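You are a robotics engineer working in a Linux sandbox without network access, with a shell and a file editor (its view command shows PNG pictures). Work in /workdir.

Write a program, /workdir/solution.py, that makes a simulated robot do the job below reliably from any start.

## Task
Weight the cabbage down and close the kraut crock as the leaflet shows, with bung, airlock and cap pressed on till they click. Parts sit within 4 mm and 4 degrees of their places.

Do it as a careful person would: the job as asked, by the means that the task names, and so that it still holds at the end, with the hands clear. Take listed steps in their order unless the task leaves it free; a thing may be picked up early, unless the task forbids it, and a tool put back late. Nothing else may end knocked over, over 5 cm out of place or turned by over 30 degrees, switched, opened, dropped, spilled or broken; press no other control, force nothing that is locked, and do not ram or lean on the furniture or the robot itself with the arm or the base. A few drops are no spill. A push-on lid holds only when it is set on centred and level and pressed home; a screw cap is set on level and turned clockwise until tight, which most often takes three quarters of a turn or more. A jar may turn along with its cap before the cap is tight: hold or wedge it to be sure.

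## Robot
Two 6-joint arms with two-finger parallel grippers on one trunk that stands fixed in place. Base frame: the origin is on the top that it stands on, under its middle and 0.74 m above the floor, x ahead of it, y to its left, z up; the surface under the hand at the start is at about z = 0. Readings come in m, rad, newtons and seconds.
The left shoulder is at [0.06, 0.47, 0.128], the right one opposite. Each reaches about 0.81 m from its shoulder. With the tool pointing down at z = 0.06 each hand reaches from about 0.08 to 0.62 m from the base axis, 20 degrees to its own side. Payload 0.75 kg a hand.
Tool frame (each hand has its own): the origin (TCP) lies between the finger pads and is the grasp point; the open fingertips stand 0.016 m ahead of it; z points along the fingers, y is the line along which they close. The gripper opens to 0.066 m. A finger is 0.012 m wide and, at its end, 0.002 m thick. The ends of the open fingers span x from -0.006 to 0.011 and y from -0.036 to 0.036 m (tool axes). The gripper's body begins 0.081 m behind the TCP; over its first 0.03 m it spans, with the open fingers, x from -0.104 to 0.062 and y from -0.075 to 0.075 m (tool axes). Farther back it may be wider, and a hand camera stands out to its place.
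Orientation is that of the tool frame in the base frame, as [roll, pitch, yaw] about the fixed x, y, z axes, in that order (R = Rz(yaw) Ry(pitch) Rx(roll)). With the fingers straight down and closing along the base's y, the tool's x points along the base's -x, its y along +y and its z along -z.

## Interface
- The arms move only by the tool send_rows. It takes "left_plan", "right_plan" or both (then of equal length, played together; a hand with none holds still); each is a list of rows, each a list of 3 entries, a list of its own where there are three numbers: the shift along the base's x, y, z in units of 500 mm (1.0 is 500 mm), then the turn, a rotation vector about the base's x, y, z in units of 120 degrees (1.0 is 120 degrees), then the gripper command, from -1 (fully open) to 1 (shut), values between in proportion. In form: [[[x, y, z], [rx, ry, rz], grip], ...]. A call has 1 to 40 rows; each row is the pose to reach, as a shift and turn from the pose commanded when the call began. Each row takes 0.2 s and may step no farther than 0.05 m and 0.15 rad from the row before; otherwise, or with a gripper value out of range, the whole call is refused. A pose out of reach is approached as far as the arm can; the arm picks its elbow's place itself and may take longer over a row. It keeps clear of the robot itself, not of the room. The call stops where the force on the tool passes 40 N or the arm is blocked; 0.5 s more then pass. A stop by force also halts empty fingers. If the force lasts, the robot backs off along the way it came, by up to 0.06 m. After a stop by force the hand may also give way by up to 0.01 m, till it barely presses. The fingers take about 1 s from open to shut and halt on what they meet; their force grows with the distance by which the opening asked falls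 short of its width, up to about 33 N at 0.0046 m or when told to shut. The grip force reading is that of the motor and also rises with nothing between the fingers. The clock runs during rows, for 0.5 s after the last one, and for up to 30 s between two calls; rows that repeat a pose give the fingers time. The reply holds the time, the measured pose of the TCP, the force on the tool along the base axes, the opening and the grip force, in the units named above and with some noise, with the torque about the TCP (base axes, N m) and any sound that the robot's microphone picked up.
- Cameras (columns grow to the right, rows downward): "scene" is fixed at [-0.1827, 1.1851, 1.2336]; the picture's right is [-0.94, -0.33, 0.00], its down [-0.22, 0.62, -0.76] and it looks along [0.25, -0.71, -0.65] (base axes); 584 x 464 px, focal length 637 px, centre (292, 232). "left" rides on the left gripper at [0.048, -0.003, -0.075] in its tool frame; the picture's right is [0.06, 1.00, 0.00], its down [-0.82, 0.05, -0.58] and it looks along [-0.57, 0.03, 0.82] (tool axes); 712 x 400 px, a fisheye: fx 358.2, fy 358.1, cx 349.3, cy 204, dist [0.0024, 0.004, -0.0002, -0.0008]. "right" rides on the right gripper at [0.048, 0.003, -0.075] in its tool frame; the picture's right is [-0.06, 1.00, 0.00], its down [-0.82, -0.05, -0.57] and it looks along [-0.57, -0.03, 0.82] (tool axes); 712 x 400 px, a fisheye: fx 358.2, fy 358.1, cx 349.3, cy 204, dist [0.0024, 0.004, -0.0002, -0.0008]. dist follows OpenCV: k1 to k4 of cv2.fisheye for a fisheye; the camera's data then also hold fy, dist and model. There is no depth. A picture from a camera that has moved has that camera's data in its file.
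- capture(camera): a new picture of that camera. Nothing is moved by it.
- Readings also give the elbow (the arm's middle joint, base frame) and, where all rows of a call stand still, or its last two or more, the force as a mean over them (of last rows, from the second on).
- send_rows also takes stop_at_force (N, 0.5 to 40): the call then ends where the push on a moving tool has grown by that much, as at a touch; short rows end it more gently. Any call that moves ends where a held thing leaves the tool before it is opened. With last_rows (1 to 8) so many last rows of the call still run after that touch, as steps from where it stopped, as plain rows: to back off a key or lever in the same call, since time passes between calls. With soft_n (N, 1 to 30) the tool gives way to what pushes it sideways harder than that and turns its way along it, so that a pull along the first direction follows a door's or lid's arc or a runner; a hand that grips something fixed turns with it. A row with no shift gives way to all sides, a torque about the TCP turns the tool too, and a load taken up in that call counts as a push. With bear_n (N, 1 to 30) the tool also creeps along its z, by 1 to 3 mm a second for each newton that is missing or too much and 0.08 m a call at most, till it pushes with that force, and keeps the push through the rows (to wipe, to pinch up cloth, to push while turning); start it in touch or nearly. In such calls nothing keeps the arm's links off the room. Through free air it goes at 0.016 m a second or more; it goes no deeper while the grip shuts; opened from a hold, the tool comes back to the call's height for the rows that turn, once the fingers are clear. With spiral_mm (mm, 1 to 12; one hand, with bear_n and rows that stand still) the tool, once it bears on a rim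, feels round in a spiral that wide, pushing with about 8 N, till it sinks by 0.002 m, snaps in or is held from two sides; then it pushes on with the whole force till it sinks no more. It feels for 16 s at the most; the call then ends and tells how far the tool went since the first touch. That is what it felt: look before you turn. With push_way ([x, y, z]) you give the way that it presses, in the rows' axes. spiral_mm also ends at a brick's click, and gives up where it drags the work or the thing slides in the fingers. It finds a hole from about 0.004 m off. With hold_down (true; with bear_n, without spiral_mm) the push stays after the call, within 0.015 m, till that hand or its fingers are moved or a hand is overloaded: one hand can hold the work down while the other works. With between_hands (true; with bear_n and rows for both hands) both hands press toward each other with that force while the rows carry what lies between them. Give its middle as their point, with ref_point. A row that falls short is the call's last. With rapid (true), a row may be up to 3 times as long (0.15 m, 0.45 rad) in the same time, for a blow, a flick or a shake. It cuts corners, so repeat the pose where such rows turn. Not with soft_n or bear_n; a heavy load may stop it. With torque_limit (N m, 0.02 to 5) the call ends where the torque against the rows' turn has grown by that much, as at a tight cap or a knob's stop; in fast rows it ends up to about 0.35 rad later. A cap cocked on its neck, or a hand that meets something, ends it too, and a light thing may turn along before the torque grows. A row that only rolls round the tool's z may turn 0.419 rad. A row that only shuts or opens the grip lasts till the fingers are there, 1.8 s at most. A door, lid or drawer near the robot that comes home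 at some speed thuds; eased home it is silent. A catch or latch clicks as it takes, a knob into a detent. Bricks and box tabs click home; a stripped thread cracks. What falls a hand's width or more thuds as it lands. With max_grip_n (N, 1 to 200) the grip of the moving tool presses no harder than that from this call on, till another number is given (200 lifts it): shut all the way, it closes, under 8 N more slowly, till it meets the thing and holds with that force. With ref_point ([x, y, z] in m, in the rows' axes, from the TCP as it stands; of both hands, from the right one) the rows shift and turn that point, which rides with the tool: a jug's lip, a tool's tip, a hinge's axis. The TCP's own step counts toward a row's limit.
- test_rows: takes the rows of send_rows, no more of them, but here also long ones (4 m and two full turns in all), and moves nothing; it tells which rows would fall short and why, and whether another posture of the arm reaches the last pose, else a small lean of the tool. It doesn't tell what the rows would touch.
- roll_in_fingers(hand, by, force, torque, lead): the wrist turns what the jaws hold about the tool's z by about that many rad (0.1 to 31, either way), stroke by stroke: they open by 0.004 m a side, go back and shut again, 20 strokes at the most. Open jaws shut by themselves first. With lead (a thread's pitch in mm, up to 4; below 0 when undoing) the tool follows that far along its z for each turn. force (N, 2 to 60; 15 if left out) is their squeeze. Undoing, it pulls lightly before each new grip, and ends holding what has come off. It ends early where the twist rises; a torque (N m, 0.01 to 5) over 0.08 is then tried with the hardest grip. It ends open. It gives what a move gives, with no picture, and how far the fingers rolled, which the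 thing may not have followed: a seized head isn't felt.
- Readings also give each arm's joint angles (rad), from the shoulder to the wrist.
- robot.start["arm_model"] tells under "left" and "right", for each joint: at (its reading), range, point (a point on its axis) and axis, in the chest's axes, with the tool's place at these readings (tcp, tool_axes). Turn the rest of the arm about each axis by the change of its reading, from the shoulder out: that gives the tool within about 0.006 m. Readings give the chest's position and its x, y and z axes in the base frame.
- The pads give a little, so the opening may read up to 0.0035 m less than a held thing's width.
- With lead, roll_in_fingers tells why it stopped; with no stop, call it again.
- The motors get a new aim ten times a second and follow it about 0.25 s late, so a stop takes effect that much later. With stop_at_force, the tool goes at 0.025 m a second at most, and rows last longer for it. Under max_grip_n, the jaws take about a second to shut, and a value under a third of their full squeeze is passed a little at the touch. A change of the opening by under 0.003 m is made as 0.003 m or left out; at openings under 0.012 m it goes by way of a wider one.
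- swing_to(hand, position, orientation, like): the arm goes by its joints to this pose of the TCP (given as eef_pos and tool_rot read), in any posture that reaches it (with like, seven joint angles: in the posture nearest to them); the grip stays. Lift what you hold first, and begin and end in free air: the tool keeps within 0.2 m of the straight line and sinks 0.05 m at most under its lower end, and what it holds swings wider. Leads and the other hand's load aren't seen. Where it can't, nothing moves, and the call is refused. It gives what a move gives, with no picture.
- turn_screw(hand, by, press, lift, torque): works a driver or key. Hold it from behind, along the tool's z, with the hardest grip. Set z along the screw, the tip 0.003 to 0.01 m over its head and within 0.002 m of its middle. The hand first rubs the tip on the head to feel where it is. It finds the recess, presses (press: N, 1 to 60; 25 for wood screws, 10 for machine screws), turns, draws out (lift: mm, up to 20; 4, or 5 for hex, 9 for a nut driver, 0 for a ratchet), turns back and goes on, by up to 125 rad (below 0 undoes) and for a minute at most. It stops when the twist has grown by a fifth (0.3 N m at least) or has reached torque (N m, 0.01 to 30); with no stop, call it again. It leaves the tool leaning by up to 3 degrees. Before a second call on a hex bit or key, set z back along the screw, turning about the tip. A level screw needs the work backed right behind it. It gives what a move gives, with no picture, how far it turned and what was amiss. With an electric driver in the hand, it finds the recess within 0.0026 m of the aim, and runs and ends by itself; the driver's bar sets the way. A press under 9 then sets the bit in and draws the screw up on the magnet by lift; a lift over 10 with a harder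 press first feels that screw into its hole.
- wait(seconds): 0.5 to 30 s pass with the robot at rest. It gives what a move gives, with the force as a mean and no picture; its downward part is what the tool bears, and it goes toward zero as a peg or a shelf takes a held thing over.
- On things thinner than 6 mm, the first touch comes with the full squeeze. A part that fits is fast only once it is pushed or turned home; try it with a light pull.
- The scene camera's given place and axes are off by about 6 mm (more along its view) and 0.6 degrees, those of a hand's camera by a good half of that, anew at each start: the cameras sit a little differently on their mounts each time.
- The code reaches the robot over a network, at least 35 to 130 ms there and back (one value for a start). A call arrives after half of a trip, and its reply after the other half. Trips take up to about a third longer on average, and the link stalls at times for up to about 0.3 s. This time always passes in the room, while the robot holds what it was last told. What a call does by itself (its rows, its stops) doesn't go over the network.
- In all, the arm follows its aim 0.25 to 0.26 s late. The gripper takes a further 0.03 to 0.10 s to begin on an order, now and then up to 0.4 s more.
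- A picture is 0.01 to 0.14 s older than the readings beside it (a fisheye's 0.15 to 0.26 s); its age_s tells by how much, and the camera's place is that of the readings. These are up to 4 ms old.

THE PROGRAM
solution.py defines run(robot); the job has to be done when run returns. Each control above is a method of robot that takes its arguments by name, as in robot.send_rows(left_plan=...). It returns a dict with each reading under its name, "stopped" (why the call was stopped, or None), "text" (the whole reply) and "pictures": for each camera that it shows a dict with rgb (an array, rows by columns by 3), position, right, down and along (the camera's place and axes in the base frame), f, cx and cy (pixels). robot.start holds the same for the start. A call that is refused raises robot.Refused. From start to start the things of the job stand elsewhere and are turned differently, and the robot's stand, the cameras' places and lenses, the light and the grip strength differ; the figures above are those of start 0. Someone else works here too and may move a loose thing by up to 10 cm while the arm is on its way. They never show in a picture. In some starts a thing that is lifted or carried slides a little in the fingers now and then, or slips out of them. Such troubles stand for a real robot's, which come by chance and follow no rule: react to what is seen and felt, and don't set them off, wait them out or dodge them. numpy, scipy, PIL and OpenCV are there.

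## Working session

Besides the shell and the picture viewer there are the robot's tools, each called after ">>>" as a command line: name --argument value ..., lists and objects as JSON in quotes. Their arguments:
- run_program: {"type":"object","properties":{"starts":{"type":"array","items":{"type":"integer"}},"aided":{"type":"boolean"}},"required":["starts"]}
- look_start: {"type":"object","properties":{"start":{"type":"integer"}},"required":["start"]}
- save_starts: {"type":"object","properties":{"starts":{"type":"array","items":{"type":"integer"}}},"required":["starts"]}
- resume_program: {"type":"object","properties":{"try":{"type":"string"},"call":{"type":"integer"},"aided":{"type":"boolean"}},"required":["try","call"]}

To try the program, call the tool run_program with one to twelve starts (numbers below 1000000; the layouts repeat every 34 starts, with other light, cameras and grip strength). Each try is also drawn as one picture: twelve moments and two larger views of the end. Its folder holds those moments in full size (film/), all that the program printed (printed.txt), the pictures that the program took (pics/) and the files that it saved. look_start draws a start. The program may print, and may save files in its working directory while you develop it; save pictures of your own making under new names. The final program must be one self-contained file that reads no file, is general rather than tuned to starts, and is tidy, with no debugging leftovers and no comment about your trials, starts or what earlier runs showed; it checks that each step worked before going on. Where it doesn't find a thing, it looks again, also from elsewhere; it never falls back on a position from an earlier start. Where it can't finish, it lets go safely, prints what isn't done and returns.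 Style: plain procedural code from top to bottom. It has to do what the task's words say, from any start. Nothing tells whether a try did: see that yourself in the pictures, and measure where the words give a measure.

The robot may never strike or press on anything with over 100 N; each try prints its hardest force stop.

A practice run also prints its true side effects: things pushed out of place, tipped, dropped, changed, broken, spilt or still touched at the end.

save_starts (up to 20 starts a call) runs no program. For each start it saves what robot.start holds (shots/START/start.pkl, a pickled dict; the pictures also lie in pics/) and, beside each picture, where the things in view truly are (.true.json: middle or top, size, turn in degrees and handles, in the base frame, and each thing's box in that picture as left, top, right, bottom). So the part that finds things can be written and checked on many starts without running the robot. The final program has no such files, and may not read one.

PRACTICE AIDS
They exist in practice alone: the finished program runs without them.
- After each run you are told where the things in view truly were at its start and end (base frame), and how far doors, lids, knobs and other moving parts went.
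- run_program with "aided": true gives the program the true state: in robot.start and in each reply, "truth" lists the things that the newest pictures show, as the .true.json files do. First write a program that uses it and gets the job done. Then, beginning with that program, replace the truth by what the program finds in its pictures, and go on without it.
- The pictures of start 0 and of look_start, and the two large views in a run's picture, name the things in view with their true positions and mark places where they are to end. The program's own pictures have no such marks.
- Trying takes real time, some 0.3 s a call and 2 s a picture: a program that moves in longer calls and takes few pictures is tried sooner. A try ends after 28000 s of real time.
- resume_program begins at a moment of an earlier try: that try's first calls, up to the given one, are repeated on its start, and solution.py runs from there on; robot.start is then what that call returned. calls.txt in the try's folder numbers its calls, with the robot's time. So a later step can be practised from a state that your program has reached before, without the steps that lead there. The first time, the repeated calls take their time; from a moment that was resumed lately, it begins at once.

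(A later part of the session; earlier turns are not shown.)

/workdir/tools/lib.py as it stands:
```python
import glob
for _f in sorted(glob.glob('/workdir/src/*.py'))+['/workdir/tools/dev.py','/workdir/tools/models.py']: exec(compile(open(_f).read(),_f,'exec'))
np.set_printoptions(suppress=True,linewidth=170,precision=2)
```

```bash
cd /workdir; cat src/80_job.py
```

```text
# ---------------------------------------------------------------- the job

def step_of(name, support, height, drop=0.0, clicks=False):
    return SimpleNamespace(name=name, support=support, height=height, drop=drop, clicks=clicks)


# The leaflet's steps: each part, what it sits on and how high, and from how far over its seat it is let go.
STEPS = [step_of("follower", "crock", 0.070),
         step_of("weight 1", "follower", 0.007),
         step_of("weight 2", "follower", 0.007),
         step_of("gasket", "crock", 0.122, drop=0.015),
         step_of("lid", "crock", 0.1193),
         step_of("bung", "lid", 0.0225, clicks=True),
         step_of("airlock", "bung", 0.0057, clicks=True),
         step_of("float", "airlock", 0.042, drop=0.024),
         step_of("cap", "airlock", 0.072, clicks=True)]
# The plainest things come first: finding them calibrates the arms for the rest.
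SOUGHT = ["follower", "lid", "gasket", "cap", "weight 1", "weight 2", "crock", "float", "block", "cabbage 1", "cabbage 2",
          "tamper", "salt box", "leaflet", "rest", "bung", "airlock"]


def wake():
    """Raise both arms and find how each camera sits on its hand."""
    for hand in HANDS:
        resume(hand)
        sweep(hand, [joints(hand), np.r_[joints(hand)[0], REST[1:]], REST])
        fingers = SimpleNamespace(kind="fingers", shape=fingers_shape(world.arms[hand].width),
                                  site=site(np.eye(4), spread(0.0001, 0.05), hand))
        accept(sight(look(hand), fingers))


def survey():
    """Find the parts and whatever may be in the way; parts that don't show yet count as lost."""
    pictures, spots = [], {}
    for count in (7, 3, 3):
        for hand in HANDS:
            scan(hand, pictures, count)
        for name in SOUGHT:
            if name not in world.things:
                spots[name] = find(name, pictures, [REST_HEIGHT if name == "gasket" else 0])
        if not any(spots.values()):
            break
    for name in ["crock"] + [step.name for step in STEPS]:
        if name not in world.things:
            world.lost[name] = SimpleNamespace(hint=spots[name][0] * (1, 1, 0), riders=[])
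    world.headroom = CROCK_HEIGHT


def study_crock():
    """Measure the crock and what is in it with both hands, which stay over its height meanwhile."""
    things = [world.things[name] for name in ["crock", *world.placed]]
    world.headroom = CROCK_HEIGHT
    for hand in HANDS:
        rest(other(hand))
        if not any(study(hand, 4, *things)[-1:]) and not any(study(hand, 1, *things)):
            miss(things[0])
    world.headroom, world.studied = 0, True


def seat_of(step):
    """The part's place; the weights go between the follower's knob and the crock's wall, the second opposite the first."""
    seat = frame(origin=pose_of(world.things[step.support])[:3, 3] + step.height * Z)
    if step.support == "follower":
        seat[:2, 3] = (seat[:2, 3] + pose_of(world.things["crock"])[:2, 3]) / 2
    if step.name == "weight 2":
        seat[:3, :3] = turn(Z, np.pi + np.arctan2(*pose_of(world.things["weight 1"])[1::-1, 0]))
    return seat


def seats_of(step):
    """The poses in which the part may be let go."""
    seats = shifted(seat_of(step), step.drop * Z) @ SPINS
    if step.name == "weight 1":
        costs = [np.minimum([plan.cost for plan in best_plans(weight, seats)], placing_costs(weight, seats) + 20)
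                 for weight in (world.things["weight 1"], world.things["weight 2"])]
        return seats[[np.argmin(costs[0] + np.roll(costs[1], len(seats) // 2))]]
    return seats[:1] if step.name == "weight 2" else seats


def best_plans(thing, goals):
    return [min(pair, key=lambda plan: plan.cost) for pair in zip(*(plans_for(hand, thing, goals) for hand in HANDS))]


def placing_costs(thing, goals):
    """What it costs to set the thing at each goal, if it could be gripped at will."""
    grips, costs = grips_of(thing)
    lift = hover_height(thing, goals[0]) * Z
    return np.min([(costs + strain(hand, goals[:, None] @ grips, lift, thing, GAP / 2)).min(1) for hand in HANDS], 0)


def free_poses(thing, count):
    """Some poses in which the thing may rest on a clear stretch of the table."""
    spots = DICE.uniform((0.12, -0.45, 0), (0.5, 0.45, 0), (600, 3))
    ring = arc(thing.shape.extent, 0.02, 12)[:, :3]
    room = room_around(spots[:, None] + np.vstack([ring, ring * (0.4, 0.4, 1)]), skip=[thing]).min(1)
    for trace in world.lost.values():
        room -= norm(spots - trace.hint, axis=1) < 0.18 + thing.shape.extent
    spots = spots[np.argsort(-room, kind="stable")[:max(np.sum(room > 0.015), 5)]]
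    poses = np.array(resting_poses(thing.kind, 0))
    poses = SPINS[DICE.integers(len(SPINS), size=count)] @ poses[DICE.integers(len(poses), size=count)]
    return shifted(poses, spots[DICE.integers(len(spots), size=count)])


def relay_plan(thing, seats, limit):
    """A way to lay the thing elsewhere on the table, from where it can be brought to its seat."""
    firsts = sorted(best_plans(thing, free_poses(thing, 300)), key=lambda plan: plan.cost)
    here, best = thing.site, None
    for first in firsts[:40]:
        if first.cost < limit:
            thing.site = SimpleNamespace(anchor=first.goal, value=np.zeros(6), holder=None)
            total = first.cost + min(plan.cost for plan in best_plans(thing, seats[::2]))
            if total < limit:
                limit, best = total, first
    thing.site = here
    return best


def choose_plan(thing, seats):
    """The best move for the thing, and whether this only lays it ready for another grip.

    The balls that stand for the hand are on the large side, so in a tight spot they may come closer than usual."""
    for world.margin in (0.006, 0, -0.006, -0.012):
        plan = min(best_plans(thing, seats), key=lambda plan: plan.cost)
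        relay = relay_plan(thing, seats, plan.cost - 3) if plan.cost > 16 else None
        note('==', thing.name, plan.cost, relay and relay.cost)
        if np.isfinite((relay or plan).cost):
            return relay or plan, relay is not None
    raise Trouble(f"no way to grip the {thing.name} is free")


def post_observer(step, plan, poses):
    """The other arm gets out of the way of these tool poses and, if it can, watches the goal; gives the cameras to use."""
    postures, idle = list(joints_for(plan.hand, np.array(poses))), other(plan.hand)
    elevations = (45, 60) if step.name in ("follower", "weight 1", "weight 2") else (15, 35)
    return [idle] * watch(idle, plan.goal[:3, 3] + 0.02 * Z, elevations, postures) + [plan.hand]


def measure_support(step, pictures):
    """Measure what the part is to sit on; if that ought to show and doesn't, the crock has been moved."""
    crock = world.things["crock"]
    seen = [accept(sight(picture, world.things[name])) for name in dict.fromkeys([step.support, "crock"]) for picture in pictures]
    calibrate()
    note('    support', seen)
    if not any(seen) and best_views(crock, pictures):
        miss(crock)


def insert(step, plan):
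    """Bring the load over its seat and lower it in; gives its pose there and the cameras that see it."""
    hand, goal = plan.hand, plan.goal
    thing = world.arms[hand].load
    climb(hand)
    gauge(hand, [look(hand)])
    for _ in range(4):
        goal = best_goal(hand, goal[None] if thing.kind == "weight" else goal @ SPINS)
        lift = hover_height(thing, goal)
        travel(hand, joints_for(hand, align(thing, goal, lift + 0.005)))
        check_hold(hand)
        cameras = post_observer(step, plan, [align(thing, goal, 0), align(thing, goal, lift)])
        glide(hand, align(thing, goal, lift))
        check_hold(hand)
        pictures = [look(camera) for camera in cameras]
        measure_support(step, pictures)
        gauge(hand, pictures)
        seat, clicks = shifted(seat_of(step), step.drop * Z), world.clicks
        goal = seat if step.name == "weight 2" else frame(goal[:3, :3], seat[:3, 3])
        if norm(step_to(tool(hand), align(thing, goal, lift)) * (1, 1, 1, 0.1, 0.1, 0.1)) > 0.02:
            continue
        settle(hand, align(thing, goal, lift - 0.007))
        note('aligned', step_to(goal, pose_of(thing)) * 1e3)
        height = lower(hand, goal, step.clicks)
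        if step.drop and height < -0.002:
            settle(hand, align(thing, goal, 0.001))
        if world.clicks > clicks if step.clicks else height < 0.004:
            let_go(hand, lift)
            return shifted(goal, -step.drop * Z), cameras
        glide(hand, align(thing, goal, lift))
        if not gauge(hand, [look(camera) for camera in cameras]):
            break
    raise Trouble(f"the {thing.name} doesn't go home")


def is_seated(step, goal, cameras):
    """Look whether the part sits in its place; one that has not clicked and can't be seen there counts as lost."""
    thing = world.things[step.name]
    resite(thing, goal, spread(0.0005, 0.5) if step.clicks else spread(0.002, 2.5))
    wanted = thing, world.things[step.support]
    seen = sum(thing.name in observe(camera, *wanted) for camera in cameras)
    for hand in (cameras[-1], other(cameras[-1])):
        if seen < 2:
            rest(other(hand))
            seen += sum(study(hand, 2, *wanted))
    error = step_to(seat_of(step), pose_of(thing))
    tilt = norm(error[3:]) if step.name == "weight 2" else angle_between(pose_of(thing)[:3, 2], Z)
    note('seated?', step.name, seen, error[:3] * 1e3, tilt / DEG)
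    compare(world.robot, thing.name)
    if not seen and not step.clicks:
        miss(thing)
    if step.name == "float":
        return abs(error[2]) < 0.004
    return norm(error[:2]) < 0.0028 and abs(error[2]) < 0.0035 and tilt < 3.5 * DEG


def attempt(step):
    """One go at a step; tells whether the part now sits in its place."""
    thing, world.margin = world.things[step.name], 0.006
    if not world.studied:
        study_crock()
    if thing.kind in MIDDLES:
        look_at_ends(thing)
    plan, relay = choose_plan(thing, seats_of(step))
    hand, idle = plan.hand, other(plan.hand)
    poses = [plan.pick, plan.pick @ frame(origin=-APPROACH * Z),
             plan.place, shifted(plan.place, hover_height(thing, plan.goal) * Z)]
    note('  ', hand, 'lean', angle_between(plan.pick[:3, 2], -Z) / DEG, angle_between(plan.place[:3, 2], -Z) / DEG, joints_for(hand, poses[0]), joints_for(hand, poses[2]))
    if relay or not is_free(idle, joints(idle)[None], list(joints_for(hand, np.array(poses))))[0]:
        rest(idle)
    approach(plan)
    if not relay and idle in post_observer(step, plan, poses):
        measure_support(step, [look(idle)])
    pick(plan, thing)
    if relay:
        set_down(hand, plan.goal)
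        resite(thing, plan.goal, spread((0.003, 0.003, 0.0005), (1, 1, 4)))
        if thing.name not in observe(hand, thing) or not any(study(hand, 1, thing)):
            lose(thing)
        return False
    return is_seated(step, *insert(step, plan))


def withdraw():
    """Lift clear what a hand still holds; what it doesn't hold any more is lost."""
    for hand, arm in world.arms.items():
        if arm.load and is_holding(hand):
            glide(hand, shifted(tool(hand), hover_height(arm.load, pose_of(arm.load)) * Z))
        elif arm.load:
            lose(arm.load)
            let_go(hand, 0)


def put_aside(hand):
    """Lay the load on a clear stretch of the table or, if the grip doesn't allow that, let go of it just over one."""
    thing = world.arms[hand].load
    gauge(hand, [look(hand)])
    goals = free_poses(thing, 1500)
    if not np.isfinite(goal_costs(hand, goals).min()):
        downward = frame(turn(Y, np.pi))
        lowest = moved(downward, np.vstack([load_points(hand), finger_points(0)]))[:, 2].min()
        hanging = SPINS[DICE.integers(len(SPINS), size=len(goals))] @ downward @ own_pose(thing.site)
        goals = frame(hanging[:, :3, :3], np.c_[goals[:, :2, 3], hanging[:, 2, 3] - lowest + 0.004])
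    set_down(hand, best_goal(hand, goals))
    lose(thing)


def free_hands():
    """Put down what a hand still holds, and bring both arms to rest."""
    for hand in sorted(HANDS, key=lambda hand: world.arms[hand].load is not None):
        if world.arms[hand].load:
            put_aside(hand)
        rest(hand)
        resume(hand)
        grip(hand, OPEN)


def find_lost():
    for name, trace in list(world.lost.items()):
        for hand, arm in world.arms.items():
            rest(hand)
            if not arm.load:
                grip(hand, OPEN)
        search(name, trace.hint)
        spot = pose_of(world.things[name])[:3, 3]
        for part, offset in trace.riders:
            add_thing(part.name, part.kind, shifted(offset, spot), spread((0.001, 0.001, 0.0005), (0.5, 0.5, 10)))
        del world.lost[name]
    world.headroom = 0


def persist(step):
    """Attempt a step until it has worked; after trouble, first put things in order."""
    troubled = False
    for _ in range(10):
        try:
            withdraw()
            find_lost()
            if troubled:
                free_hands()
            troubled = False
            if not world.lost and attempt(step):
                return
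        except (Trouble, world.robot.Refused) as trouble:
            print(f"Placing the {step.name}: {trouble}.")
            troubled = True
            for hand, arm in world.arms.items():
                arm.mishaps = np.vstack([arm.mishaps, joints(hand)])
    raise Trouble(f"the {step.name} can't be placed")


def run(robot):
    begin(robot)
    try:
        wake()
        survey()
        for step in STEPS:
            persist(step)
            world.placed.append(step.name)
    except (Trouble, robot.Refused) as trouble:
        print(f"Stopped: {trouble}. Not done: {', '.join(step.name for step in STEPS[len(world.placed):])}.")
    try:
        withdraw()
        free_hands()
    except (Trouble, robot.Refused) as trouble:
        print(f"The arms are not at rest: {trouble}.")
```

```bash
cd /workdir; export OMP_NUM_THREADS=1 OPENBLAS_NUM_THREADS=1; cat tools/fake.py; python tools/fake.py 130 130 1 v 2>&1 | tail -60 | cut -c1-220
```

```text
"""kinematic harness: fake.py first last [wild]  -> one line per seed; flags model overlaps and dead ends"""
import sys,time,traceback
exec(open('/workdir/tools/lib.py').read())
LAY=pickle.load(open('/workdir/tools/layouts.pkl','rb'));START=pickle.load(open('/workdir/shots/0/start.pkl','rb'))
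WILD=len(sys.argv)>3 and int(sys.argv[3]);V=len(sys.argv)>4
S=SimpleNamespace()
class Refused(Exception): pass
def note(*a):
    if V and 'lower' not in str(a[0]): _print(*[np.round(x,2) if isinstance(x,(np.ndarray,float)) else x for x in a])
def print(*a,**k): S.msgs.append(' '.join(map(str,a)));note(*a)
compare=lambda *a:None
def resume(hand): pass
def caller():
    return '<'.join(f.name for f in traceback.extract_stack()[-3:-8:-1] if f.name not in('run','persist','<module>','trial','<listcomp>'))
def follow(hand,postures,push=None):
    arm=world.arms[hand];Q=np.array([joints(hand),*postures]);c=caller()
    if arm.opening>0: arm.width=arm.opening
    r=rooms(hand,Q).min(0);r0=rooms(hand,Q[:1])[0];S.rows+=len(postures)
    lim=np.array([-.004,-.001,-.001,-.005])
    if not c.startswith('sweep'): lim[1:3]=(-.004,-1)
    bad=(r[:4]<lim)&(r[:4]<r0[:4]-.001)
    if bad.any(): S.flags.append(f'{S.step}:{c}{(r[:4]*1e3).round().astype(int).tolist()}')
    if arm.load and c.startswith('sweep') and S.slips and S.R.random()<.12:
        S.slips-=1;arm.read=Q[S.R.integers(len(Q))]-(joints(hand)-arm.read);drop(arm.load);arm.width=0;raise Trouble('slip')
    arm.read=Q[-1]-(joints(hand)-arm.read)
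    if arm.load and 'lower' in c and arm.load.name==S.step and 'insert' in c:
        st=[s for s in STEPS if s.name==S.step][0]
        if st.clicks and pose_of(arm.load)[2,3]<seat_of(st)[2,3]+.001: world.clicks+=1
def grip(hand,opening):
    arm=world.arms[hand];arm.opening=opening;gone=arm.load and arm.load.name in S.truth
    arm.width,arm.squeeze=(HOLDS[arm.load.kind][0],30) if opening==0 and arm.load and not gone else (opening,0)
def fits(kind,T,skip,gap=.004):
    pts=moved(T,SHAPES[kind].edges[:,:3]);pts=np.vstack([pts,pts.mean(0)]);pts[:,2]=np.clip(pts[:,2],.006,1)
    keep=world.things;world.things={k:t for k,t in keep.items() if k not in skip};p=pts.copy();p[:,2]+=0
    room=np.min([distance_to(s,moved(inv(pose_of(t)),pts)).min() for t in world.things.values() if not t.site.holder for s in t.shape.solids]);world.things=keep
    c=T[:3,3];inside=any(norm(pose_of(t)[:2,3]-c[:2])<SHAPES[kind].extent*.9 for k,t in keep.items() if k not in skip and not t.site.holder)
    return room>gap and not inside and .03<c[0]<.58 and abs(c[1])<.6
def lying(kind,wild):
    poses=np.array(resting_poses(kind,0));up=poses[poses[:,2,2]>.99];odd=poses[poses[:,2,2]<=.99]
    if kind=='cap' and wild and S.R.random()<.3*(WILD>1): return frame(turn(X,np.pi),(0,0,.012))
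    p=odd if len(odd) and (not len(up) or (wild and S.R.random()<.6)) else up
    return frame(turn(Z,S.R.uniform(0,6.3)))@p[S.R.integers(len(p))]
def drop(t):
    c=pose_of(t)[:3,3]*(1,1,0)
    for k in range(2000):
        T=shifted(lying(t.kind,1),c+np.r_[S.R.normal(0,.02+k*2e-4,2),0])
        if fits(t.kind,T,[t.name]): S.truth[t.name]=T;return
def look(hand): return SimpleNamespace(hand=hand)
def sight(p,t): return None
def observe(hand,*w):
    if w[0].name==S.mover and S.mover and caller().startswith('pick'):
        S.mover=None;t=w[0]
        for k in range(300):
            T=shifted(pose_of(t),turn(Z,S.R.uniform(0,6.3))@X*S.R.uniform(.05,.1))
            if t.kind=='gasket': T[2,3]=0
            if fits(t.kind,T,[t.name]): S.truth[t.name]=T;break
    return [t.name for t in w if t.name not in S.truth]
def gauge(*a): return True
def measure_support(*a): pass
def scan(*a): pass
def find(name,pictures,floors,may_lean=False):
    add_thing(name,name.rstrip(' 12'),S.truth.pop(name) if name in S.truth else S.last[name]);return []
_lose=lose
def lose(t): S.last[t.name]=pose_of(t);_lose(t)
_persist=persist
def persist(step): S.step=step.name;_persist(step)
def wake():
    for h,a in world.arms.items():
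        a.offsets.value=S.R.normal(0,1,6)*np.array([.6,.6,.6,2,2,2])*DEG;a.base.value=S.R.normal(0,1,6)*np.r_[[.004]*3,[.6*DEG]*3];a.read=REST-a.offsets.value;a.width=OPEN
def survey():
    for n,(k,T) in LAY[S.seed%34].items(): add_thing(n.replace('weight','weight ').replace('cabbage','cabbage '),k,T)
    for n,t in list(world.things.items()):
        if WILD and (t.kind in HOLDS and t.kind!='gasket' and S.R.random()<.6 or t.kind in('crock','block') and S.R.random()<.3):
            for k in range(100):
                c=pose_of(t)[:3,3]*(1,1,0)+np.r_[S.R.uniform(-.07,.07,2),0]
                T=shifted(lying(t.kind,t.kind=='bung' and S.R.random()<.5),c)
                if fits(t.kind,T,[n],.015): t.site=site(T,spread(.001,1));break
    world.headroom=CROCK_HEIGHT
for seed in range(int(sys.argv[1]),int(sys.argv[2])):
    R=np.random.default_rng(seed);DICE=np.random.default_rng(seed);t0=time.time()
    vars(S).update(seed=seed,R=R,msgs=[],flags=[],truth={},last={},rows=0,step='',slips=R.integers(3) if WILD else 0,mover=STEPS[R.integers(9)].name if R.random()<.6 else None)
    try: run(SimpleNamespace(start=START,Refused=Refused))
    except Exception as e: S.msgs.append('CRASH '+traceback.format_exc()[-600:])
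    m=[x.replace('Placing the ','') for x in S.msgs if 'slip' not in x and 'not where' not in x]
    _print(seed,'ok' if len(world.placed)==9 else 'FAIL',f'{time.time()-t0:.0f}s',m[:2]+m[2:][-2:],S.flags[:3],flush=True)
```

```bash
cd /workdir; cat src/45_cameras.py; cat src/30_hand.py
```

```text
# ---------------------------------------------------------------- placing the cameras

def viewpoints(hand, target, distance, elevation, azimuth, roll, off_axis):
    """Tool poses whose camera sees the target from the given sides, off_axis from the tool's z."""
    sight_line = turn(Z, azimuth) @ turn(Y, np.pi / 2 + np.asarray(elevation)) @ turn(Z, roll)
    rotation = sight_line @ turn(Y, off_axis)
    eye = target - sight_line[..., 2] * np.asarray(distance)[..., None]
    return frame(rotation, eye - rotation @ MOUNT[hand][:3, 3])


def views_of(hand, target, distances, elevations, avoid=()):
    """Free postures from which the hand's camera sees the target, clear of the other arm's postures."""
    count = 3000
    poses = viewpoints(hand, target, DICE.uniform(*distances, count), DICE.uniform(*elevations, count) * DEG,
                       DICE.uniform(-np.pi, np.pi, count), DICE.uniform(-np.pi, np.pi, count), np.full(count, 22 * DEG))
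    postures = joints_for(hand, poses)
    postures = postures[joint_room(postures) > 0.05]
    return postures[is_clear(hand, postures, target, avoid)]


def is_free(hand, postures, avoid):
    return rooms(hand, postures, avoid).min(-1) > 0.026


def is_clear(hand, postures, target, avoid):
    """Which postures are free, with nothing between the camera and the target."""
    avoid = avoid or [joints(other(hand))]
    eyes = moved(tool_at(hand, postures), MOUNT[hand][None, :3, 3])
    sight_lines = eyes + (target - eyes) * np.linspace(0, 0.6, 8)[:, None]
    clear = is_free(hand, postures, avoid) & (room_around(sight_lines).min(-1) > 0.005)
    for posture in avoid:
        centres, radii = arm_balls(other(hand), posture)
        clear &= np.all(norm(sight_lines[..., None, :] - centres, axis=-1) > radii + 0.02, axis=(-1, -2))
    return clear


def go_to_any(hand, postures):
    """Travel to the first of these postures that the arm finds a way to; tells whether there was one."""
    for posture in postures[:4]:
        path = route(hand, posture)
        if path:
            sweep(hand, path)
            return True
    return False


def tour(hand, target, count, distances, elevations):
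    """Visit postures that see the target and differ as much as may be; yields at each."""
    postures, taken = views_of(hand, target, distances, elevations), [joints(hand)]
    for _ in range(count):
        novelty = norm((postures[:, None] - taken) * (2, 2, 2, 2, 2, 0.7), axis=2).min(1)
        if go_to_any(hand, postures[np.argsort(-novelty)]):
            taken.append(joints(hand))
            yield


def study(hand, count, *things):
    """Measure things from several sides, which also calibrates the arm; tells for each side whether the first was seen."""
    target = moved(pose_of(things[0]), things[0].shape.skin).mean(0)
    return [things[0].name in observe(hand, *things) for _ in tour(hand, target, count, (0.22, 0.34), (30, 85))]


def watch(hand, target, elevations, avoid):
    """Put the idle hand's camera where it sees the target while the other arm works."""
    pose = inv(tool(hand) @ MOUNT[hand]) @ np.r_[target, 1]
    eye = (tool(hand) @ MOUNT[hand])[:3, 3]
    if (abs(pose[0]) < 0.15 * pose[2] and -0.4 < pose[1] / pose[2] < 0 and pose[2] < 0.33
            and elevations[0] - 8 < 90 - angle_between(eye - target, Z) / DEG < elevations[1] + 8
            and is_clear(hand, joints(hand)[None], target, avoid)[0]):
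        return True
    for bounds in (((0.19, 0.3), elevations), ((0.19, 0.38), (elevations[0] - 12, elevations[1] + 20))):
        postures = views_of(hand, target, *bounds, [*avoid, joints(other(hand))])
        tools = tool_at(hand, postures)
        costs = 10 * norm(tools[:, :3, 3] - target, axis=1) - tools[:, 2, 0] * 0.3 + 0.05 / joint_room(postures)
        if go_to_any(hand, postures[np.argsort(costs)]):
            return True
    rest(hand)
    return False


# ---------------------------------------------------------------- the robot's own shape

OPEN = 0.066
MOUNT = {"left": frame(turn((-0.49023, -0.46170, 1.45984)), (0.04822, -0.00281, -0.07504)),
         "right": frame(turn((-0.46881, -0.49813, 1.57469)), (0.04797, 0.00305, -0.07359))}
# Sections of a finger from its tip back: z, least and greatest x, inner and outer face.
FINGER = np.array([[0.0163, -0.0016, 0.0095, 0.0000, 0.0020],
                   [0.0110, -0.0034, 0.0104, 0.0004, 0.0039],
                   [0.0056, -0.0053, 0.0113, 0.0008, 0.0058],
                   [-0.0050, -0.0090, 0.0135, 0.0016, 0.0105],
                   [-0.0125, -0.0115, 0.0152, 0.0022, 0.0137],
                   [-0.0200, -0.0140, 0.0170, 0.0027, 0.0170],
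                   [-0.0350, -0.0195, 0.0250, 0.0038, 0.0235],
                   [-0.0500, -0.0270, 0.0320, 0.0050, 0.0270],
                   [-0.0700, -0.0240, 0.0240, 0.0060, 0.0270]])
# Balls (x, y, z, radius) that cover the rail, the two camera housings and the wrist.
PALM = np.array([(0, y, -0.088, 0.024) for y in np.linspace(-0.06, 0.06, 7)]
                + [(0.048, 0, -0.078, 0.015), (0.03, 0, -0.085, 0.012), (-0.055, 0, -0.122, 0.018),
                   (-0.092, -0.01, -0.11, 0.029), (-0.092, 0.01, -0.11, 0.029),
                   (-0.01, 0, -0.125, 0.036), (-0.005, 0, -0.16, 0.04), (0, 0, -0.2, 0.042)])


def finger_corners(width, side):
    return np.array([(x, side * (width / 2 + y), z)
                     for z, *section in FINGER for x in section[:2] for y in section[2:]])


@cache
def finger_solids(width):
    return [hull(finger_corners(width, side)) for side in (1, -1)]


def arm_balls(hand, joints):
    """Centres and radii of balls that cover the arm and the hand, without the fingers."""
    tool, _, points = chain(base(hand), joints)
    shoulder, elbow, wrist = (points[..., [k], :] for k in (1, 2, 3))
    along = np.linspace(0.15, 1, 6)[:, None]
    centres = [moved(tool, PALM[:, :3]), shoulder + (elbow - shoulder) * along, wrist + (elbow - wrist) * along]
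    return np.concatenate(centres, -2), np.r_[PALM[:, 3], [0.04] * 12]


def other(hand):
    return HANDS[1 - HANDS.index(hand)]


# ---------------------------------------------------------------- what is known, and how well
# The arms' joint offsets, the cameras' mounts and the things' poses are unknowns of one
# least-squares problem, which takes in every sighting of a thing in a hand's picture.

world = SimpleNamespace()


def unknown(prior, **more):
    """Six more unknowns with this prior covariance."""
    first = len(world.covariance)
    world.covariance = block_diag(world.covariance, prior)
    world.unknowns.append(SimpleNamespace(value=np.zeros(6), weight=inv(prior), slot=slice(first, first + 6), **more))
    return world.unknowns[-1]


def site(anchor, prior, holder=None):
    """An uncertain pose near the anchor, in the base frame or in the holder's tool frame."""
    return unknown(prior, anchor=anchor, holder=holder)


def local_error(read):
    """What the joint offsets leave unexplained near one posture."""
    return unknown(np.diag(np.square([0.0005, 0.0006, 0.0006, 0.0015, 0.0015, 0.0015])), near=read)


def begin(robot):
    vars(world).update(robot=robot, arms={}, things={}, sightings=[], unknowns=[], covariance=np.zeros((0, 0)),
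                       headroom=0.25, margin=0.006, clicks=0, lost={}, placed=[], studied=False)
    for hand in HANDS:
        world.arms[hand] = SimpleNamespace(
            offsets=unknown(np.diag((np.array([0.7, 0.7, 0.7, 2.5, 2.5, 2.5]) * DEG) ** 2)),
            base=site(SHOULDER[hand], spread(0.004, 0.7)), mount=site(MOUNT[hand], spread(0.0025, 0.25), hand),
            local=local_error(np.zeros(6)), opening=OPEN, load=None, mishaps=np.zeros((0, 6)))
        add_thing(hand + " arm's base", "arm base", frame(origin=SHOULDER[hand][:3, 3] * (1, 1, 0)))
    add_thing("trunk", "trunk", frame())
    take_readings(robot.start)


def take_readings(reply):
    world.clicks += any(sound in str(reply.get("heard")) for sound in ("snap", "click"))
    for hand, arm in world.arms.items():
        rotation = Rotation.from_euler("xyz", reply[hand + "_tool_rot"]).as_matrix()
        arm.read = solve_chain(SHOULDER[hand], frame(rotation, reply[hand + "_eef_pos"]))
        arm.width, arm.squeeze = reply[hand + "_width"], reply[hand + "_grasp_force"]
        arm.force = np.array(reply[hand + "_contact_force"])


def add_thing(name, kind, pose, prior=spread(0.01, 5)):
    world.things[name] = SimpleNamespace(name=name, kind=kind, shape=SHAPES[kind], site=site(pose, prior))
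    return world.things[name]


def resite(thing, pose, prior):
    """Start afresh on where a thing stands; what earlier sightings taught about the arms is kept."""
    thing.site = site(pose, prior)


def joints(hand, arms=None):
    """The true joint angles: the readings corrected by the calibration."""
    arm = (arms or world.arms)[hand]
    return arm.read + arm.offsets.value + arm.local.value


def own_pose(place):
    return nudged(place.anchor, place.value)


def base(hand):
    return own_pose(world.arms[hand].base)


def tool_at(hand, posture):
    return chain(base(hand), posture)[0]


def joints_for(hand, pose):
    return solve_chain(base(hand), pose)


def tool(hand, arms=None):
    return tool_at(hand, joints(hand, arms))


def pose_of(thing, arms=None):
    return (tool(thing.site.holder, arms) if thing.site.holder else np.eye(4)) @ own_pose(thing.site)


def locate(place, arms):
    """A site's pose in the base frame, and how it moves with each unknown."""
    slopes, parent = np.zeros((6, len(world.covariance))), np.eye(4)
    if place.holder:
        arm = arms[place.holder]
        parent, axes, points = chain(base(place.holder), joints(place.holder, arms))
        slopes[:, arm.base.slot] = twist(np.eye(3), points[0])
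        slopes[:, arm.offsets.slot] = slopes[:, arm.local.slot] = np.hstack([np.cross(points, axes), axes]).T
    pose = parent @ own_pose(place)
    slopes[:, place.slot] = twist(parent[:3, :3], pose[:3, 3])
    return pose, slopes


def seen_from(hand, place, arms):
    """A site's pose in a camera's frame, and how it moves with each unknown."""
    camera, camera_slopes = locate(arms[hand].mount, arms)
    pose, slopes = locate(place, arms)
    return inv(camera) @ pose, inv(twist(camera[:3, :3], pose[:3, 3])) @ (slopes - camera_slopes)


def residual(sighting):
    """By how many standard deviations a sighting differs from what is known, and the slopes of that."""
    pose, slopes = seen_from(sighting.hand, sighting.site, sighting.arms)
    return sighting.target - sighting.root @ step_to(sighting.pose, pose), sighting.root @ slopes


def correct(step):
    for block in world.unknowns:
        block.value = block.value + step[block.slot]


def take_in(sighting):
    """One Kalman step for a new sighting."""
    miss, slopes = residual(sighting)
    gain = world.covariance @ slopes.T @ inv(slopes @ world.covariance @ slopes.T + np.eye(6))
    world.covariance = world.covariance - gain @ (slopes @ world.covariance)
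    world.sightings.append(sighting)
    correct(gain @ miss)


def calibrate():
    """A Gauss-Newton step on all unknowns; sightings that disagree with the rest lose their weight."""
    if world.sightings:
        misses, slopes = map(np.array, zip(*map(residual, world.sightings)))
        trust = 1 / np.sqrt(1 + np.sum(misses ** 2, 1, keepdims=True) / 16)
        misses, slopes = np.concatenate(trust * misses), np.concatenate(trust[..., None] * slopes)
        prior = block_diag(*(block.weight for block in world.unknowns))
        world.covariance = inv(prior + slopes.T @ slopes)
        correct(world.covariance @ (slopes.T @ misses - prior @ np.concatenate([block.value for block in world.unknowns])))
```

```bash
cd /workdir; export OMP_NUM_THREADS=1 OPENBLAS_NUM_THREADS=1; python tools/fake.py 130 131 1 v 2>&1 | tail -70 | cut -c1-220; cat src/50_find.py
```

```text
== follower 2.13 None
   left lean 7.5 7.5 [-1.24  0.    2.28  0.15  0.85  1.62] [-0.86  0.33  1.56 -0.13  1.19 -2.13]
gripped follower 0.02 30 [-0. -0. -0.  0.  0.  0.]
aligned [-0.  0. 55.  0.  0.  0.]
      opened 0.02 0.02 0
seated? follower 2 [0. 0. 0.] 0.0
== weight 1 2.46 None
   left lean 0.0 0.0 [-0.14 -0.    2.28 -0.    0.88 -0.59] [-0.84  0.41  1.4  -0.01  1.35  0.2 ]
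gripped weight 1 0.01 30 [-0.  0.  0.  0.  0. -0.]
aligned [-0.  0. 47.  0.  0.  0.]
      opened 0.02 0.02 0
seated? weight 1 2 [0. 0. 0.] 0.0
== weight 2 inf None
== weight 2 inf None
== weight 2 inf None
== weight 2 inf None
Placing the weight 2: no way to grip the weight 2 is free.
== weight 2 inf None
== weight 2 inf None
== weight 2 inf None
== weight 2 inf None
Placing the weight 2: no way to grip the weight 2 is free.
== weight 2 inf None
== weight 2 inf None
== weight 2 inf None
== weight 2 inf None
Placing the weight 2: no way to grip the weight 2 is free.
== weight 2 inf None
== weight 2 inf None
== weight 2 inf None
== weight 2 inf None
Placing the weight 2: no way to grip the weight 2 is free.
== weight 2 inf None
== weight 2 inf None
== weight 2 inf None
== weight 2 inf None
Placing the weight 2: no way to grip the weight 2 is free.
== weight 2 inf None
== weight 2 inf None
== weight 2 inf None
== weight 2 inf None
Placing the weight 2: no way to grip the weight 2 is free.
== weight 2 inf None
== weight 2 inf None
== weight 2 inf None
== weight 2 inf None
Placing the weight 2: no way to grip the weight 2 is free.
== weight 2 inf None
== weight 2 inf None
== weight 2 inf None
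== weight 2 inf None
Placing the weight 2: no way to grip the weight 2 is free.
== weight 2 inf None
== weight 2 inf None
== weight 2 inf None
== weight 2 inf None
Placing the weight 2: no way to grip the weight 2 is free.
== weight 2 inf None
== weight 2 inf None
== weight 2 inf None
== weight 2 inf None
Placing the weight 2: no way to grip the weight 2 is free.
Stopped: the weight 2 can't be placed. Not done: weight 2, gasket, lid, bung, airlock, float, cap.
130 FAIL 15s ['weight 2: no way to grip the weight 2 is free.', 'weight 2: no way to grip the weight 2 is free.', 'weight 2: no way to grip the weight 2 is free.', "Stopped: the weight 2 can't be placed. Not done: weight


# ---------------------------------------------------------------- finding the things

CELL = 0.004
# A part may have come to rest on the table, the gasket's rest, the drying block, in the crock, on the lid or on the airlock.
REST_HEIGHT = 0.016
FLOORS = (0, REST_HEIGHT, 0.03, 0.075, 0.132, 0.225)
TABLE = corners(np.arange(205) * CELL - 0.06, np.arange(425) * CELL - 0.85, (0,)).reshape(205, 425, 3)


def signs(tint, height, tilts=(0,), period=0, sure=1.3):
    return SimpleNamespace(tint=np.array(tint) * (1, 1, 0.25), height=height, tilts=tilts, period=period, sure=sure)


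# What gives a thing away: its section at this height, which differs from the table by this tint (log of red over green,
# of green over blue and of brightness). Then the tilts it may rest at, the turn after which it looks alike, and the
# evidence that is enough.
SIGNS = {"follower": signs((0.01, 0.15, 0.38), 0.0065, period=60),
         "gasket": signs((0.63, 0.11, -0.07), 0.002),
         "cap": signs((0.02, 1.0, 0.15), 0.008),
         "lid": signs((-0.1, -0.08, 0.4), 0.0105),
         "crock": signs((-0.12, -0.03, 0.3), 0.12),
         "weight": signs((0.23, 0.18, -0.42), 0.015, period=360),
         "cabbage": signs((-0.28, 0.18, 0.29), 0.068, sure=0.55),
         "tamper": signs((0.1, 0.28, 0.15), 0.045),
         "salt box": signs((0.11, -0.04, -0.32), 0.107, period=180, sure=1.1),
         "leaflet": signs((-0.13, -0.13, 0.59), 0.004, period=360),
         "block": signs((0.02, 0.15, 0.39), 0.027, period=180),
         "rest": signs((0.07, 0.21, 0.21), 0.004, period=180),
         "float": signs((0.9, 0.02, -0.29), 0.016, (0, 90)),
         "bung": signs((-0.13, -0.2, -0.63), 0.017, (0, 180, 70, 90)),
         "airlock": signs((-0.2, -0.2, 0.45), 0.0177, (90,))}


def grain(image, faint):
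    """The edges of an image: the cosine and sine of twice their angle, which fade where the edge is faint."""
    across, down = (np.atleast_3d(cv2.Sobel(image, -1, *order, scale=0.125)) for order in ((1, 0), (0, 1)))
    xx, xy, yy = (np.sum(a * b, 2) for a, b in ((across, across), (across, down), (down, down)))
    return np.array([xx - yy, 2 * xy]) / (xx + yy + faint ** 2)


def plan_view(pictures, height, tint):
    """Maps of the level at this height, as means over the pictures: likeness to the tint, and edges."""
    total, views = np.zeros((3, *TABLE.shape[:2])), np.zeros(TABLE.shape[:2])
    for picture in pictures:
        points = moved(inv(camera_of(picture)), TABLE + height * Z)
        shown = (norm(points, axis=-1) < 0.65) & (points[..., 2] > 0.1)
        shown[shown] = in_view(picture, points[shown])
        if shown.sum() > 300:
            logs = np.log(sample(cv2.GaussianBlur(picture.rgb, (0, 0), 1.3), project(picture, points)) + 8.0)
            colours = logs @ np.array([[1, 0, 1 / 12], [-1, 1, 1 / 12], [0, -1, 1 / 12]])
            likeness = np.exp(-3 * np.sum((colours - np.median(colours[shown], 0) - tint) ** 2, -1) / (tint @ tint))
            weight = cv2.erode(shown * 1.0, None) * 0.15 / np.maximum(np.sum(points ** 2, -1), 0.09)
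            total += weight * np.array([likeness, *grain(logs, 0.07)])
            views += weight
    return total / (views + 0.2)


def resting_poses(kind, floor):
    """The poses in which the kind may rest at this height."""
    poses = []
    for tilt in SIGNS[kind].tilts:
        period = 360 if tilt % 180 else SIGNS[kind].period or 1
        for yaw in np.arange(0, period, 15 if SHAPES[kind].extent < 0.15 else 4):
            pose = frame(turn(Z, yaw * DEG) @ turn(Y, tilt * DEG))
            poses.append(shifted(pose, (floor - (moved(pose, SHAPES[kind].skin)[:, 2].min() if tilt else 0)) * Z))
    return poses


def candidates(kind, pictures, floor):
    """Spots where the pictures show something like the kind, best first: their strength and the likeliest poses."""
    height, poses = floor + SIGNS[kind].height, resting_poses(kind, floor)
    maps, reach = plan_view(pictures, height, SIGNS[kind].tint), int(SHAPES[kind].extent / CELL) + 6
    steps = np.arange(-reach, reach + 1) * CELL
    level, strengths = corners(steps, steps, (height,)).reshape(len(steps), -1, 3), []

    def section_of(pose):
        distance = np.min([distance_to(solid, moved(inv(pose), level)) for solid in SHAPES[kind].solids], 0)
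        return np.clip(0.5 - distance / CELL, 0, 1), (CELL < distance) & (distance < 5 * CELL)

    for pose in poses:
        pose[:2, 3] -= level[section_of(pose)[0] > 0.5].mean(0)[:2]
        section, around = section_of(pose)
        outline = grain(section, 0.3)
        kernels = [section / section.sum() - 0.7 * around / around.sum(), *outline / norm(outline, axis=0).sum()]
        strengths.append(sum(cv2.filter2D(layer, -1, kernel, borderType=cv2.BORDER_CONSTANT)
                             for layer, kernel in zip(maps, kernels)))
    strengths, poses = np.array(strengths), np.array(poses)
    best, level_poses = strengths.max(0), np.abs(poses[:, 2, 2]) > 0.99
    peaks = np.argwhere(best >= cv2.dilate(best, np.ones((11, 11))))
    return [(best[i, j], shifted(poses[np.argsort(-strengths[:, i, j] - level_poses)[:16 if reach < 25 else 6]], TABLE[i, j]))
            for i, j in sorted(peaks, key=lambda cell: -best[tuple(cell)])[:5]]


def best_views(thing, pictures):
    """The pictures that show a fair part of the thing, those that show it best first."""
    merits = []
    for picture in pictures:
        pose = inv(camera_of(picture)) @ pose_of(thing)
        share = shown_edges(picture, thing, pose)[1] if norm(pose[:3, 3]) < 0.75 else 0
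        merits.append((share > 0.3) * share / norm(pose[:3, 3]))
    return [pictures[k] for k in np.argsort(merits)[::-1] if merits[k] > 0]


def best_trials(thing, pictures, poses, first_views):
    """Try the poses on the best pictures and the likeliest three on more; gives their evidence and fitted poses."""
    thing.site.anchor = poses[0]
    views, firsts, trials = best_views(thing, pictures)[:first_views], [], []
    for thing.site.anchor in poses:
        firsts.append(rehearse(thing, views)[0].sum())
    for thing.site.anchor in poses[np.argsort(firsts)[::-1][:3]]:
        qualities, pose = rehearse(thing, best_views(thing, pictures)[:5])
        trials.append(SimpleNamespace(evidence=np.sum(qualities - 0.28), qualities=qualities, site=thing.site, pose=pose))
    return trials


def tumbled_poses(kind, resting):
    """Poses in all attitudes at the spot of a resting pose."""
    skin = SHAPES[kind].skin
    poses = frame(Rotation.create_group("I").as_matrix() @ turn((0.2, 0.3, 0.1)))
    poses = poses[poses[:, 2, 2] > 0] if kind in ("gasket", *CUPS) else poses
    here, there = moved(resting, skin), moved(poses, skin)
    return shifted(poses, np.c_[here[:, :2].mean(0) - there[..., :2].mean(1), here[:, 2].min() - there[..., 2].min(1)])


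def find(name, pictures, floors, may_lean=False):
    """Enter the thing if the pictures show it resting at one of these heights; if not, gives the likeliest spots."""
    kind, trials = name.rstrip(" 12"), []
    spots = [(strength, poses) for floor in floors for strength, poses in candidates(kind, pictures, floor)
             if floor <= REST_HEIGHT
             or room_around(poses[:1, :3, 3] * (1, 1, 0) + floor * Z)[0] < min(floor - 0.005, SHAPES[kind].extent)]
    spots = sorted(spots, key=lambda spot: -spot[0])[:5]
    doubt = 0.02 if kind in ("leaflet", "cabbage") else 0.008
    thing = add_thing(name, kind, frame(), spread((doubt, doubt, 0.0005), (0.4, 0.4, 7)))

    def consider(strength, poses, first_views):
        for trial in best_trials(thing, pictures, poses, first_views):
            trial.evidence += strength
            trials.append(trial)
        return max(trials, key=lambda trial: trial.evidence)

    for strength, poses in spots:
        if kind == "leaflet":
            poses = np.concatenate([poses[:2] @ frame(origin=slide * X) for slide in np.arange(-3, 4) * 0.04])
        if not trials or strength > 0.6 * spots[0][0] or best.evidence < SIGNS[kind].sure:
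            best = consider(strength, poses, 6 if kind == "leaflet" else 1)
    if may_lean and (best.evidence < SIGNS[kind].sure or best.qualities.mean() < 0.55):
        thing.site = site(frame(), spread(0.008, 12))
        for strength, poses in spots[:2]:
            best = consider(strength - 0.4, np.concatenate([poses[:6], tumbled_poses(kind, poses[0])]), 1)
    world.trials = sorted(trials, key=lambda trial: -trial.evidence)
    note('  find', name, [(round(float(t.evidence), 2), t.qualities.round(2).tolist(), (t.pose[:3, 3] * 1e3).round().tolist(), round(angle_between(t.pose[:3, 2], Z) / DEG)) for t in (best, *[t for t in world.trials if norm(t.pose[:3, 3] - best.pose[:3, 3]) > 0.07 or t.site is not best.site][:1])])
    if best.evidence < SIGNS[kind].sure:
        del world.things[name]
        return [poses[0, :3, 3] for _, poses in spots]
    thing.site, thing.site.anchor = best.site, best.pose
    if kind in ("crock", *HOLDS):
        for picture in best_views(thing, pictures)[:6]:
            accept(sight(picture, thing))
        calibrate()
    return []


def scan(hand, pictures, count):
    """Add pictures, taken from high up, of what those so far show least well."""
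    cells = TABLE[25:180:8, 50:-50:8].reshape(-1, 3) + 0.015 * Z
    side = 1 if hand == "left" else -1

    def merits(picture):
        points = moved(inv(camera_of(picture)), cells)
        return in_view(picture, points) * 0.15 / np.maximum(np.sum(points ** 2, 1), 0.15)

    def merits_at(posture):
        arms = arms_now()
        arms[hand].read = posture - joints(hand) + arms[hand].read
        return merits(SimpleNamespace(**{**vars(pictures[-1]), "arms": arms}))

    rest(other(hand))
    pictures.append(look(hand))
    postures = DICE.uniform((-1.5, -0.7, 0.9, -0.5, 1.4, -1.2), (0.3, 0.3, 1.9, 0.5, 2.05, 1.2), (4000, 6))
    postures *= (side, 1, 1, side, 1, side)
    heights = tool_at(hand, postures)[:, 2, 3]
    postures = postures[(0.29 < heights) & (heights < 0.34)]
    postures = postures[is_free(hand, postures, [REST])][:200]
    gains = np.array([merits_at(posture) for posture in postures]) * (side * cells[:, 1] > -0.1)
    for _ in range(count):
        need = np.exp(-sum(map(merits, pictures)))
        if go_to_any(hand, postures[np.argsort(-gains @ need)]):
            pictures.append(look(hand))


def nearer_hand(spot):
    """The empty hand that gets to a spot best; the other one makes way."""
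    hand = "left" if spot[1] > 0 else "right"
    hand = other(hand) if world.arms[hand].load else hand
    rest(other(hand))
    return hand


def peek(spot, pictures, count):
    """Add close pictures of a spot."""
    hand, nearest = nearer_hand(spot), max(0.2, world.headroom + 0.13 - spot[2])
    pictures += [look(hand) for _ in tour(hand, spot, count, (nearest, nearest + 0.1), (50, 85))]


def search(name, hint):
    """Look for a thing where it was last, and then everywhere."""
    pictures = []
    peek(hint, pictures, 4)
    spots = find(name, pictures, FLOORS, may_lean=True)
    if spots:
        for hand in HANDS:
            if not world.arms[hand].load:
                scan(hand, pictures, 4)
        spots = find(name, pictures, FLOORS)
    if spots:
        for spot in spots[:3]:
            peek(spot, pictures, 2)
        spots = find(name, pictures, FLOORS, may_lean=True)
    if spots:
        raise Trouble(f"the {name} is nowhere to be seen")


def hollowness(picture, thing, pose):
    """How dark and uneven the opening at a cup's foot looks beside its wall."""
    radius = CUPS[thing.kind]
    wall, inside = (sample(picture.image, project(picture, moved(pose, points[:, :3])))[:, 0] for points in
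                    (arc(radius, 0, 40), np.vstack([arc(share * radius, 0, 20) for share in (0.25, 0.5, 0.75)])))
    rim, light, dark = np.log(np.maximum([np.percentile(wall, 60), *np.percentile(inside, (85, 15))], 0) + 5)
    return rim + light - 2 * dark


def stem_support(picture, thing, pose):
    """How well the picture bears out the edges of the airlock's stem."""
    edges = facing_edges(thing.shape, pose)
    pixels, normals, _ = drawn(picture, edges[edges[:, 2] < 0.025], pose)
    gaps, clearness = find_edges(picture, pixels, normals, 2)
    return np.mean(clearness * np.exp(-(gaps / 1.2) ** 2))


def look_at_ends(thing):
    """Find out at which of its ends a part has its foot: the opening of a cup, or the stem of the airlock."""
    pose, half = pose_of(thing), MIDDLES[thing.kind] * Z
    sites = thing.site, site(pose @ frame(turn(X, np.pi), 2 * half), spread(0.002, 2))
    sign_of_foot, undecided, best_facing = (hollowness, 0.48, 1) if thing.kind in CUPS else (stem_support, 0.18, 0.4)
    middle, signs_of_foot = moved(pose, half)[0], [undecided] * 2
    hand = nearer_hand(middle)
    postures = views_of(hand, middle, (0.15, 0.22), (20, 85))
    for k, thing.site in enumerate(sites):
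        facing = unit(middle - (tool_at(hand, postures) @ MOUNT[hand])[:, :3, 3]) @ pose_of(thing)[:3, 2]
        order = np.argsort(np.abs(facing - best_facing))
        if go_to_any(hand, postures[order[facing[order] > 0.3]]):
            picture = look(hand)
            sighting = sight(picture, thing)
            if sighting and sighting.share > 0.6:
                signs_of_foot[k] = sign_of_foot(picture, thing, sighting.found)
    note('   ends', thing.name, np.array(signs_of_foot) * 100)
    thing.site = sites[np.argmax(signs_of_foot)]
```

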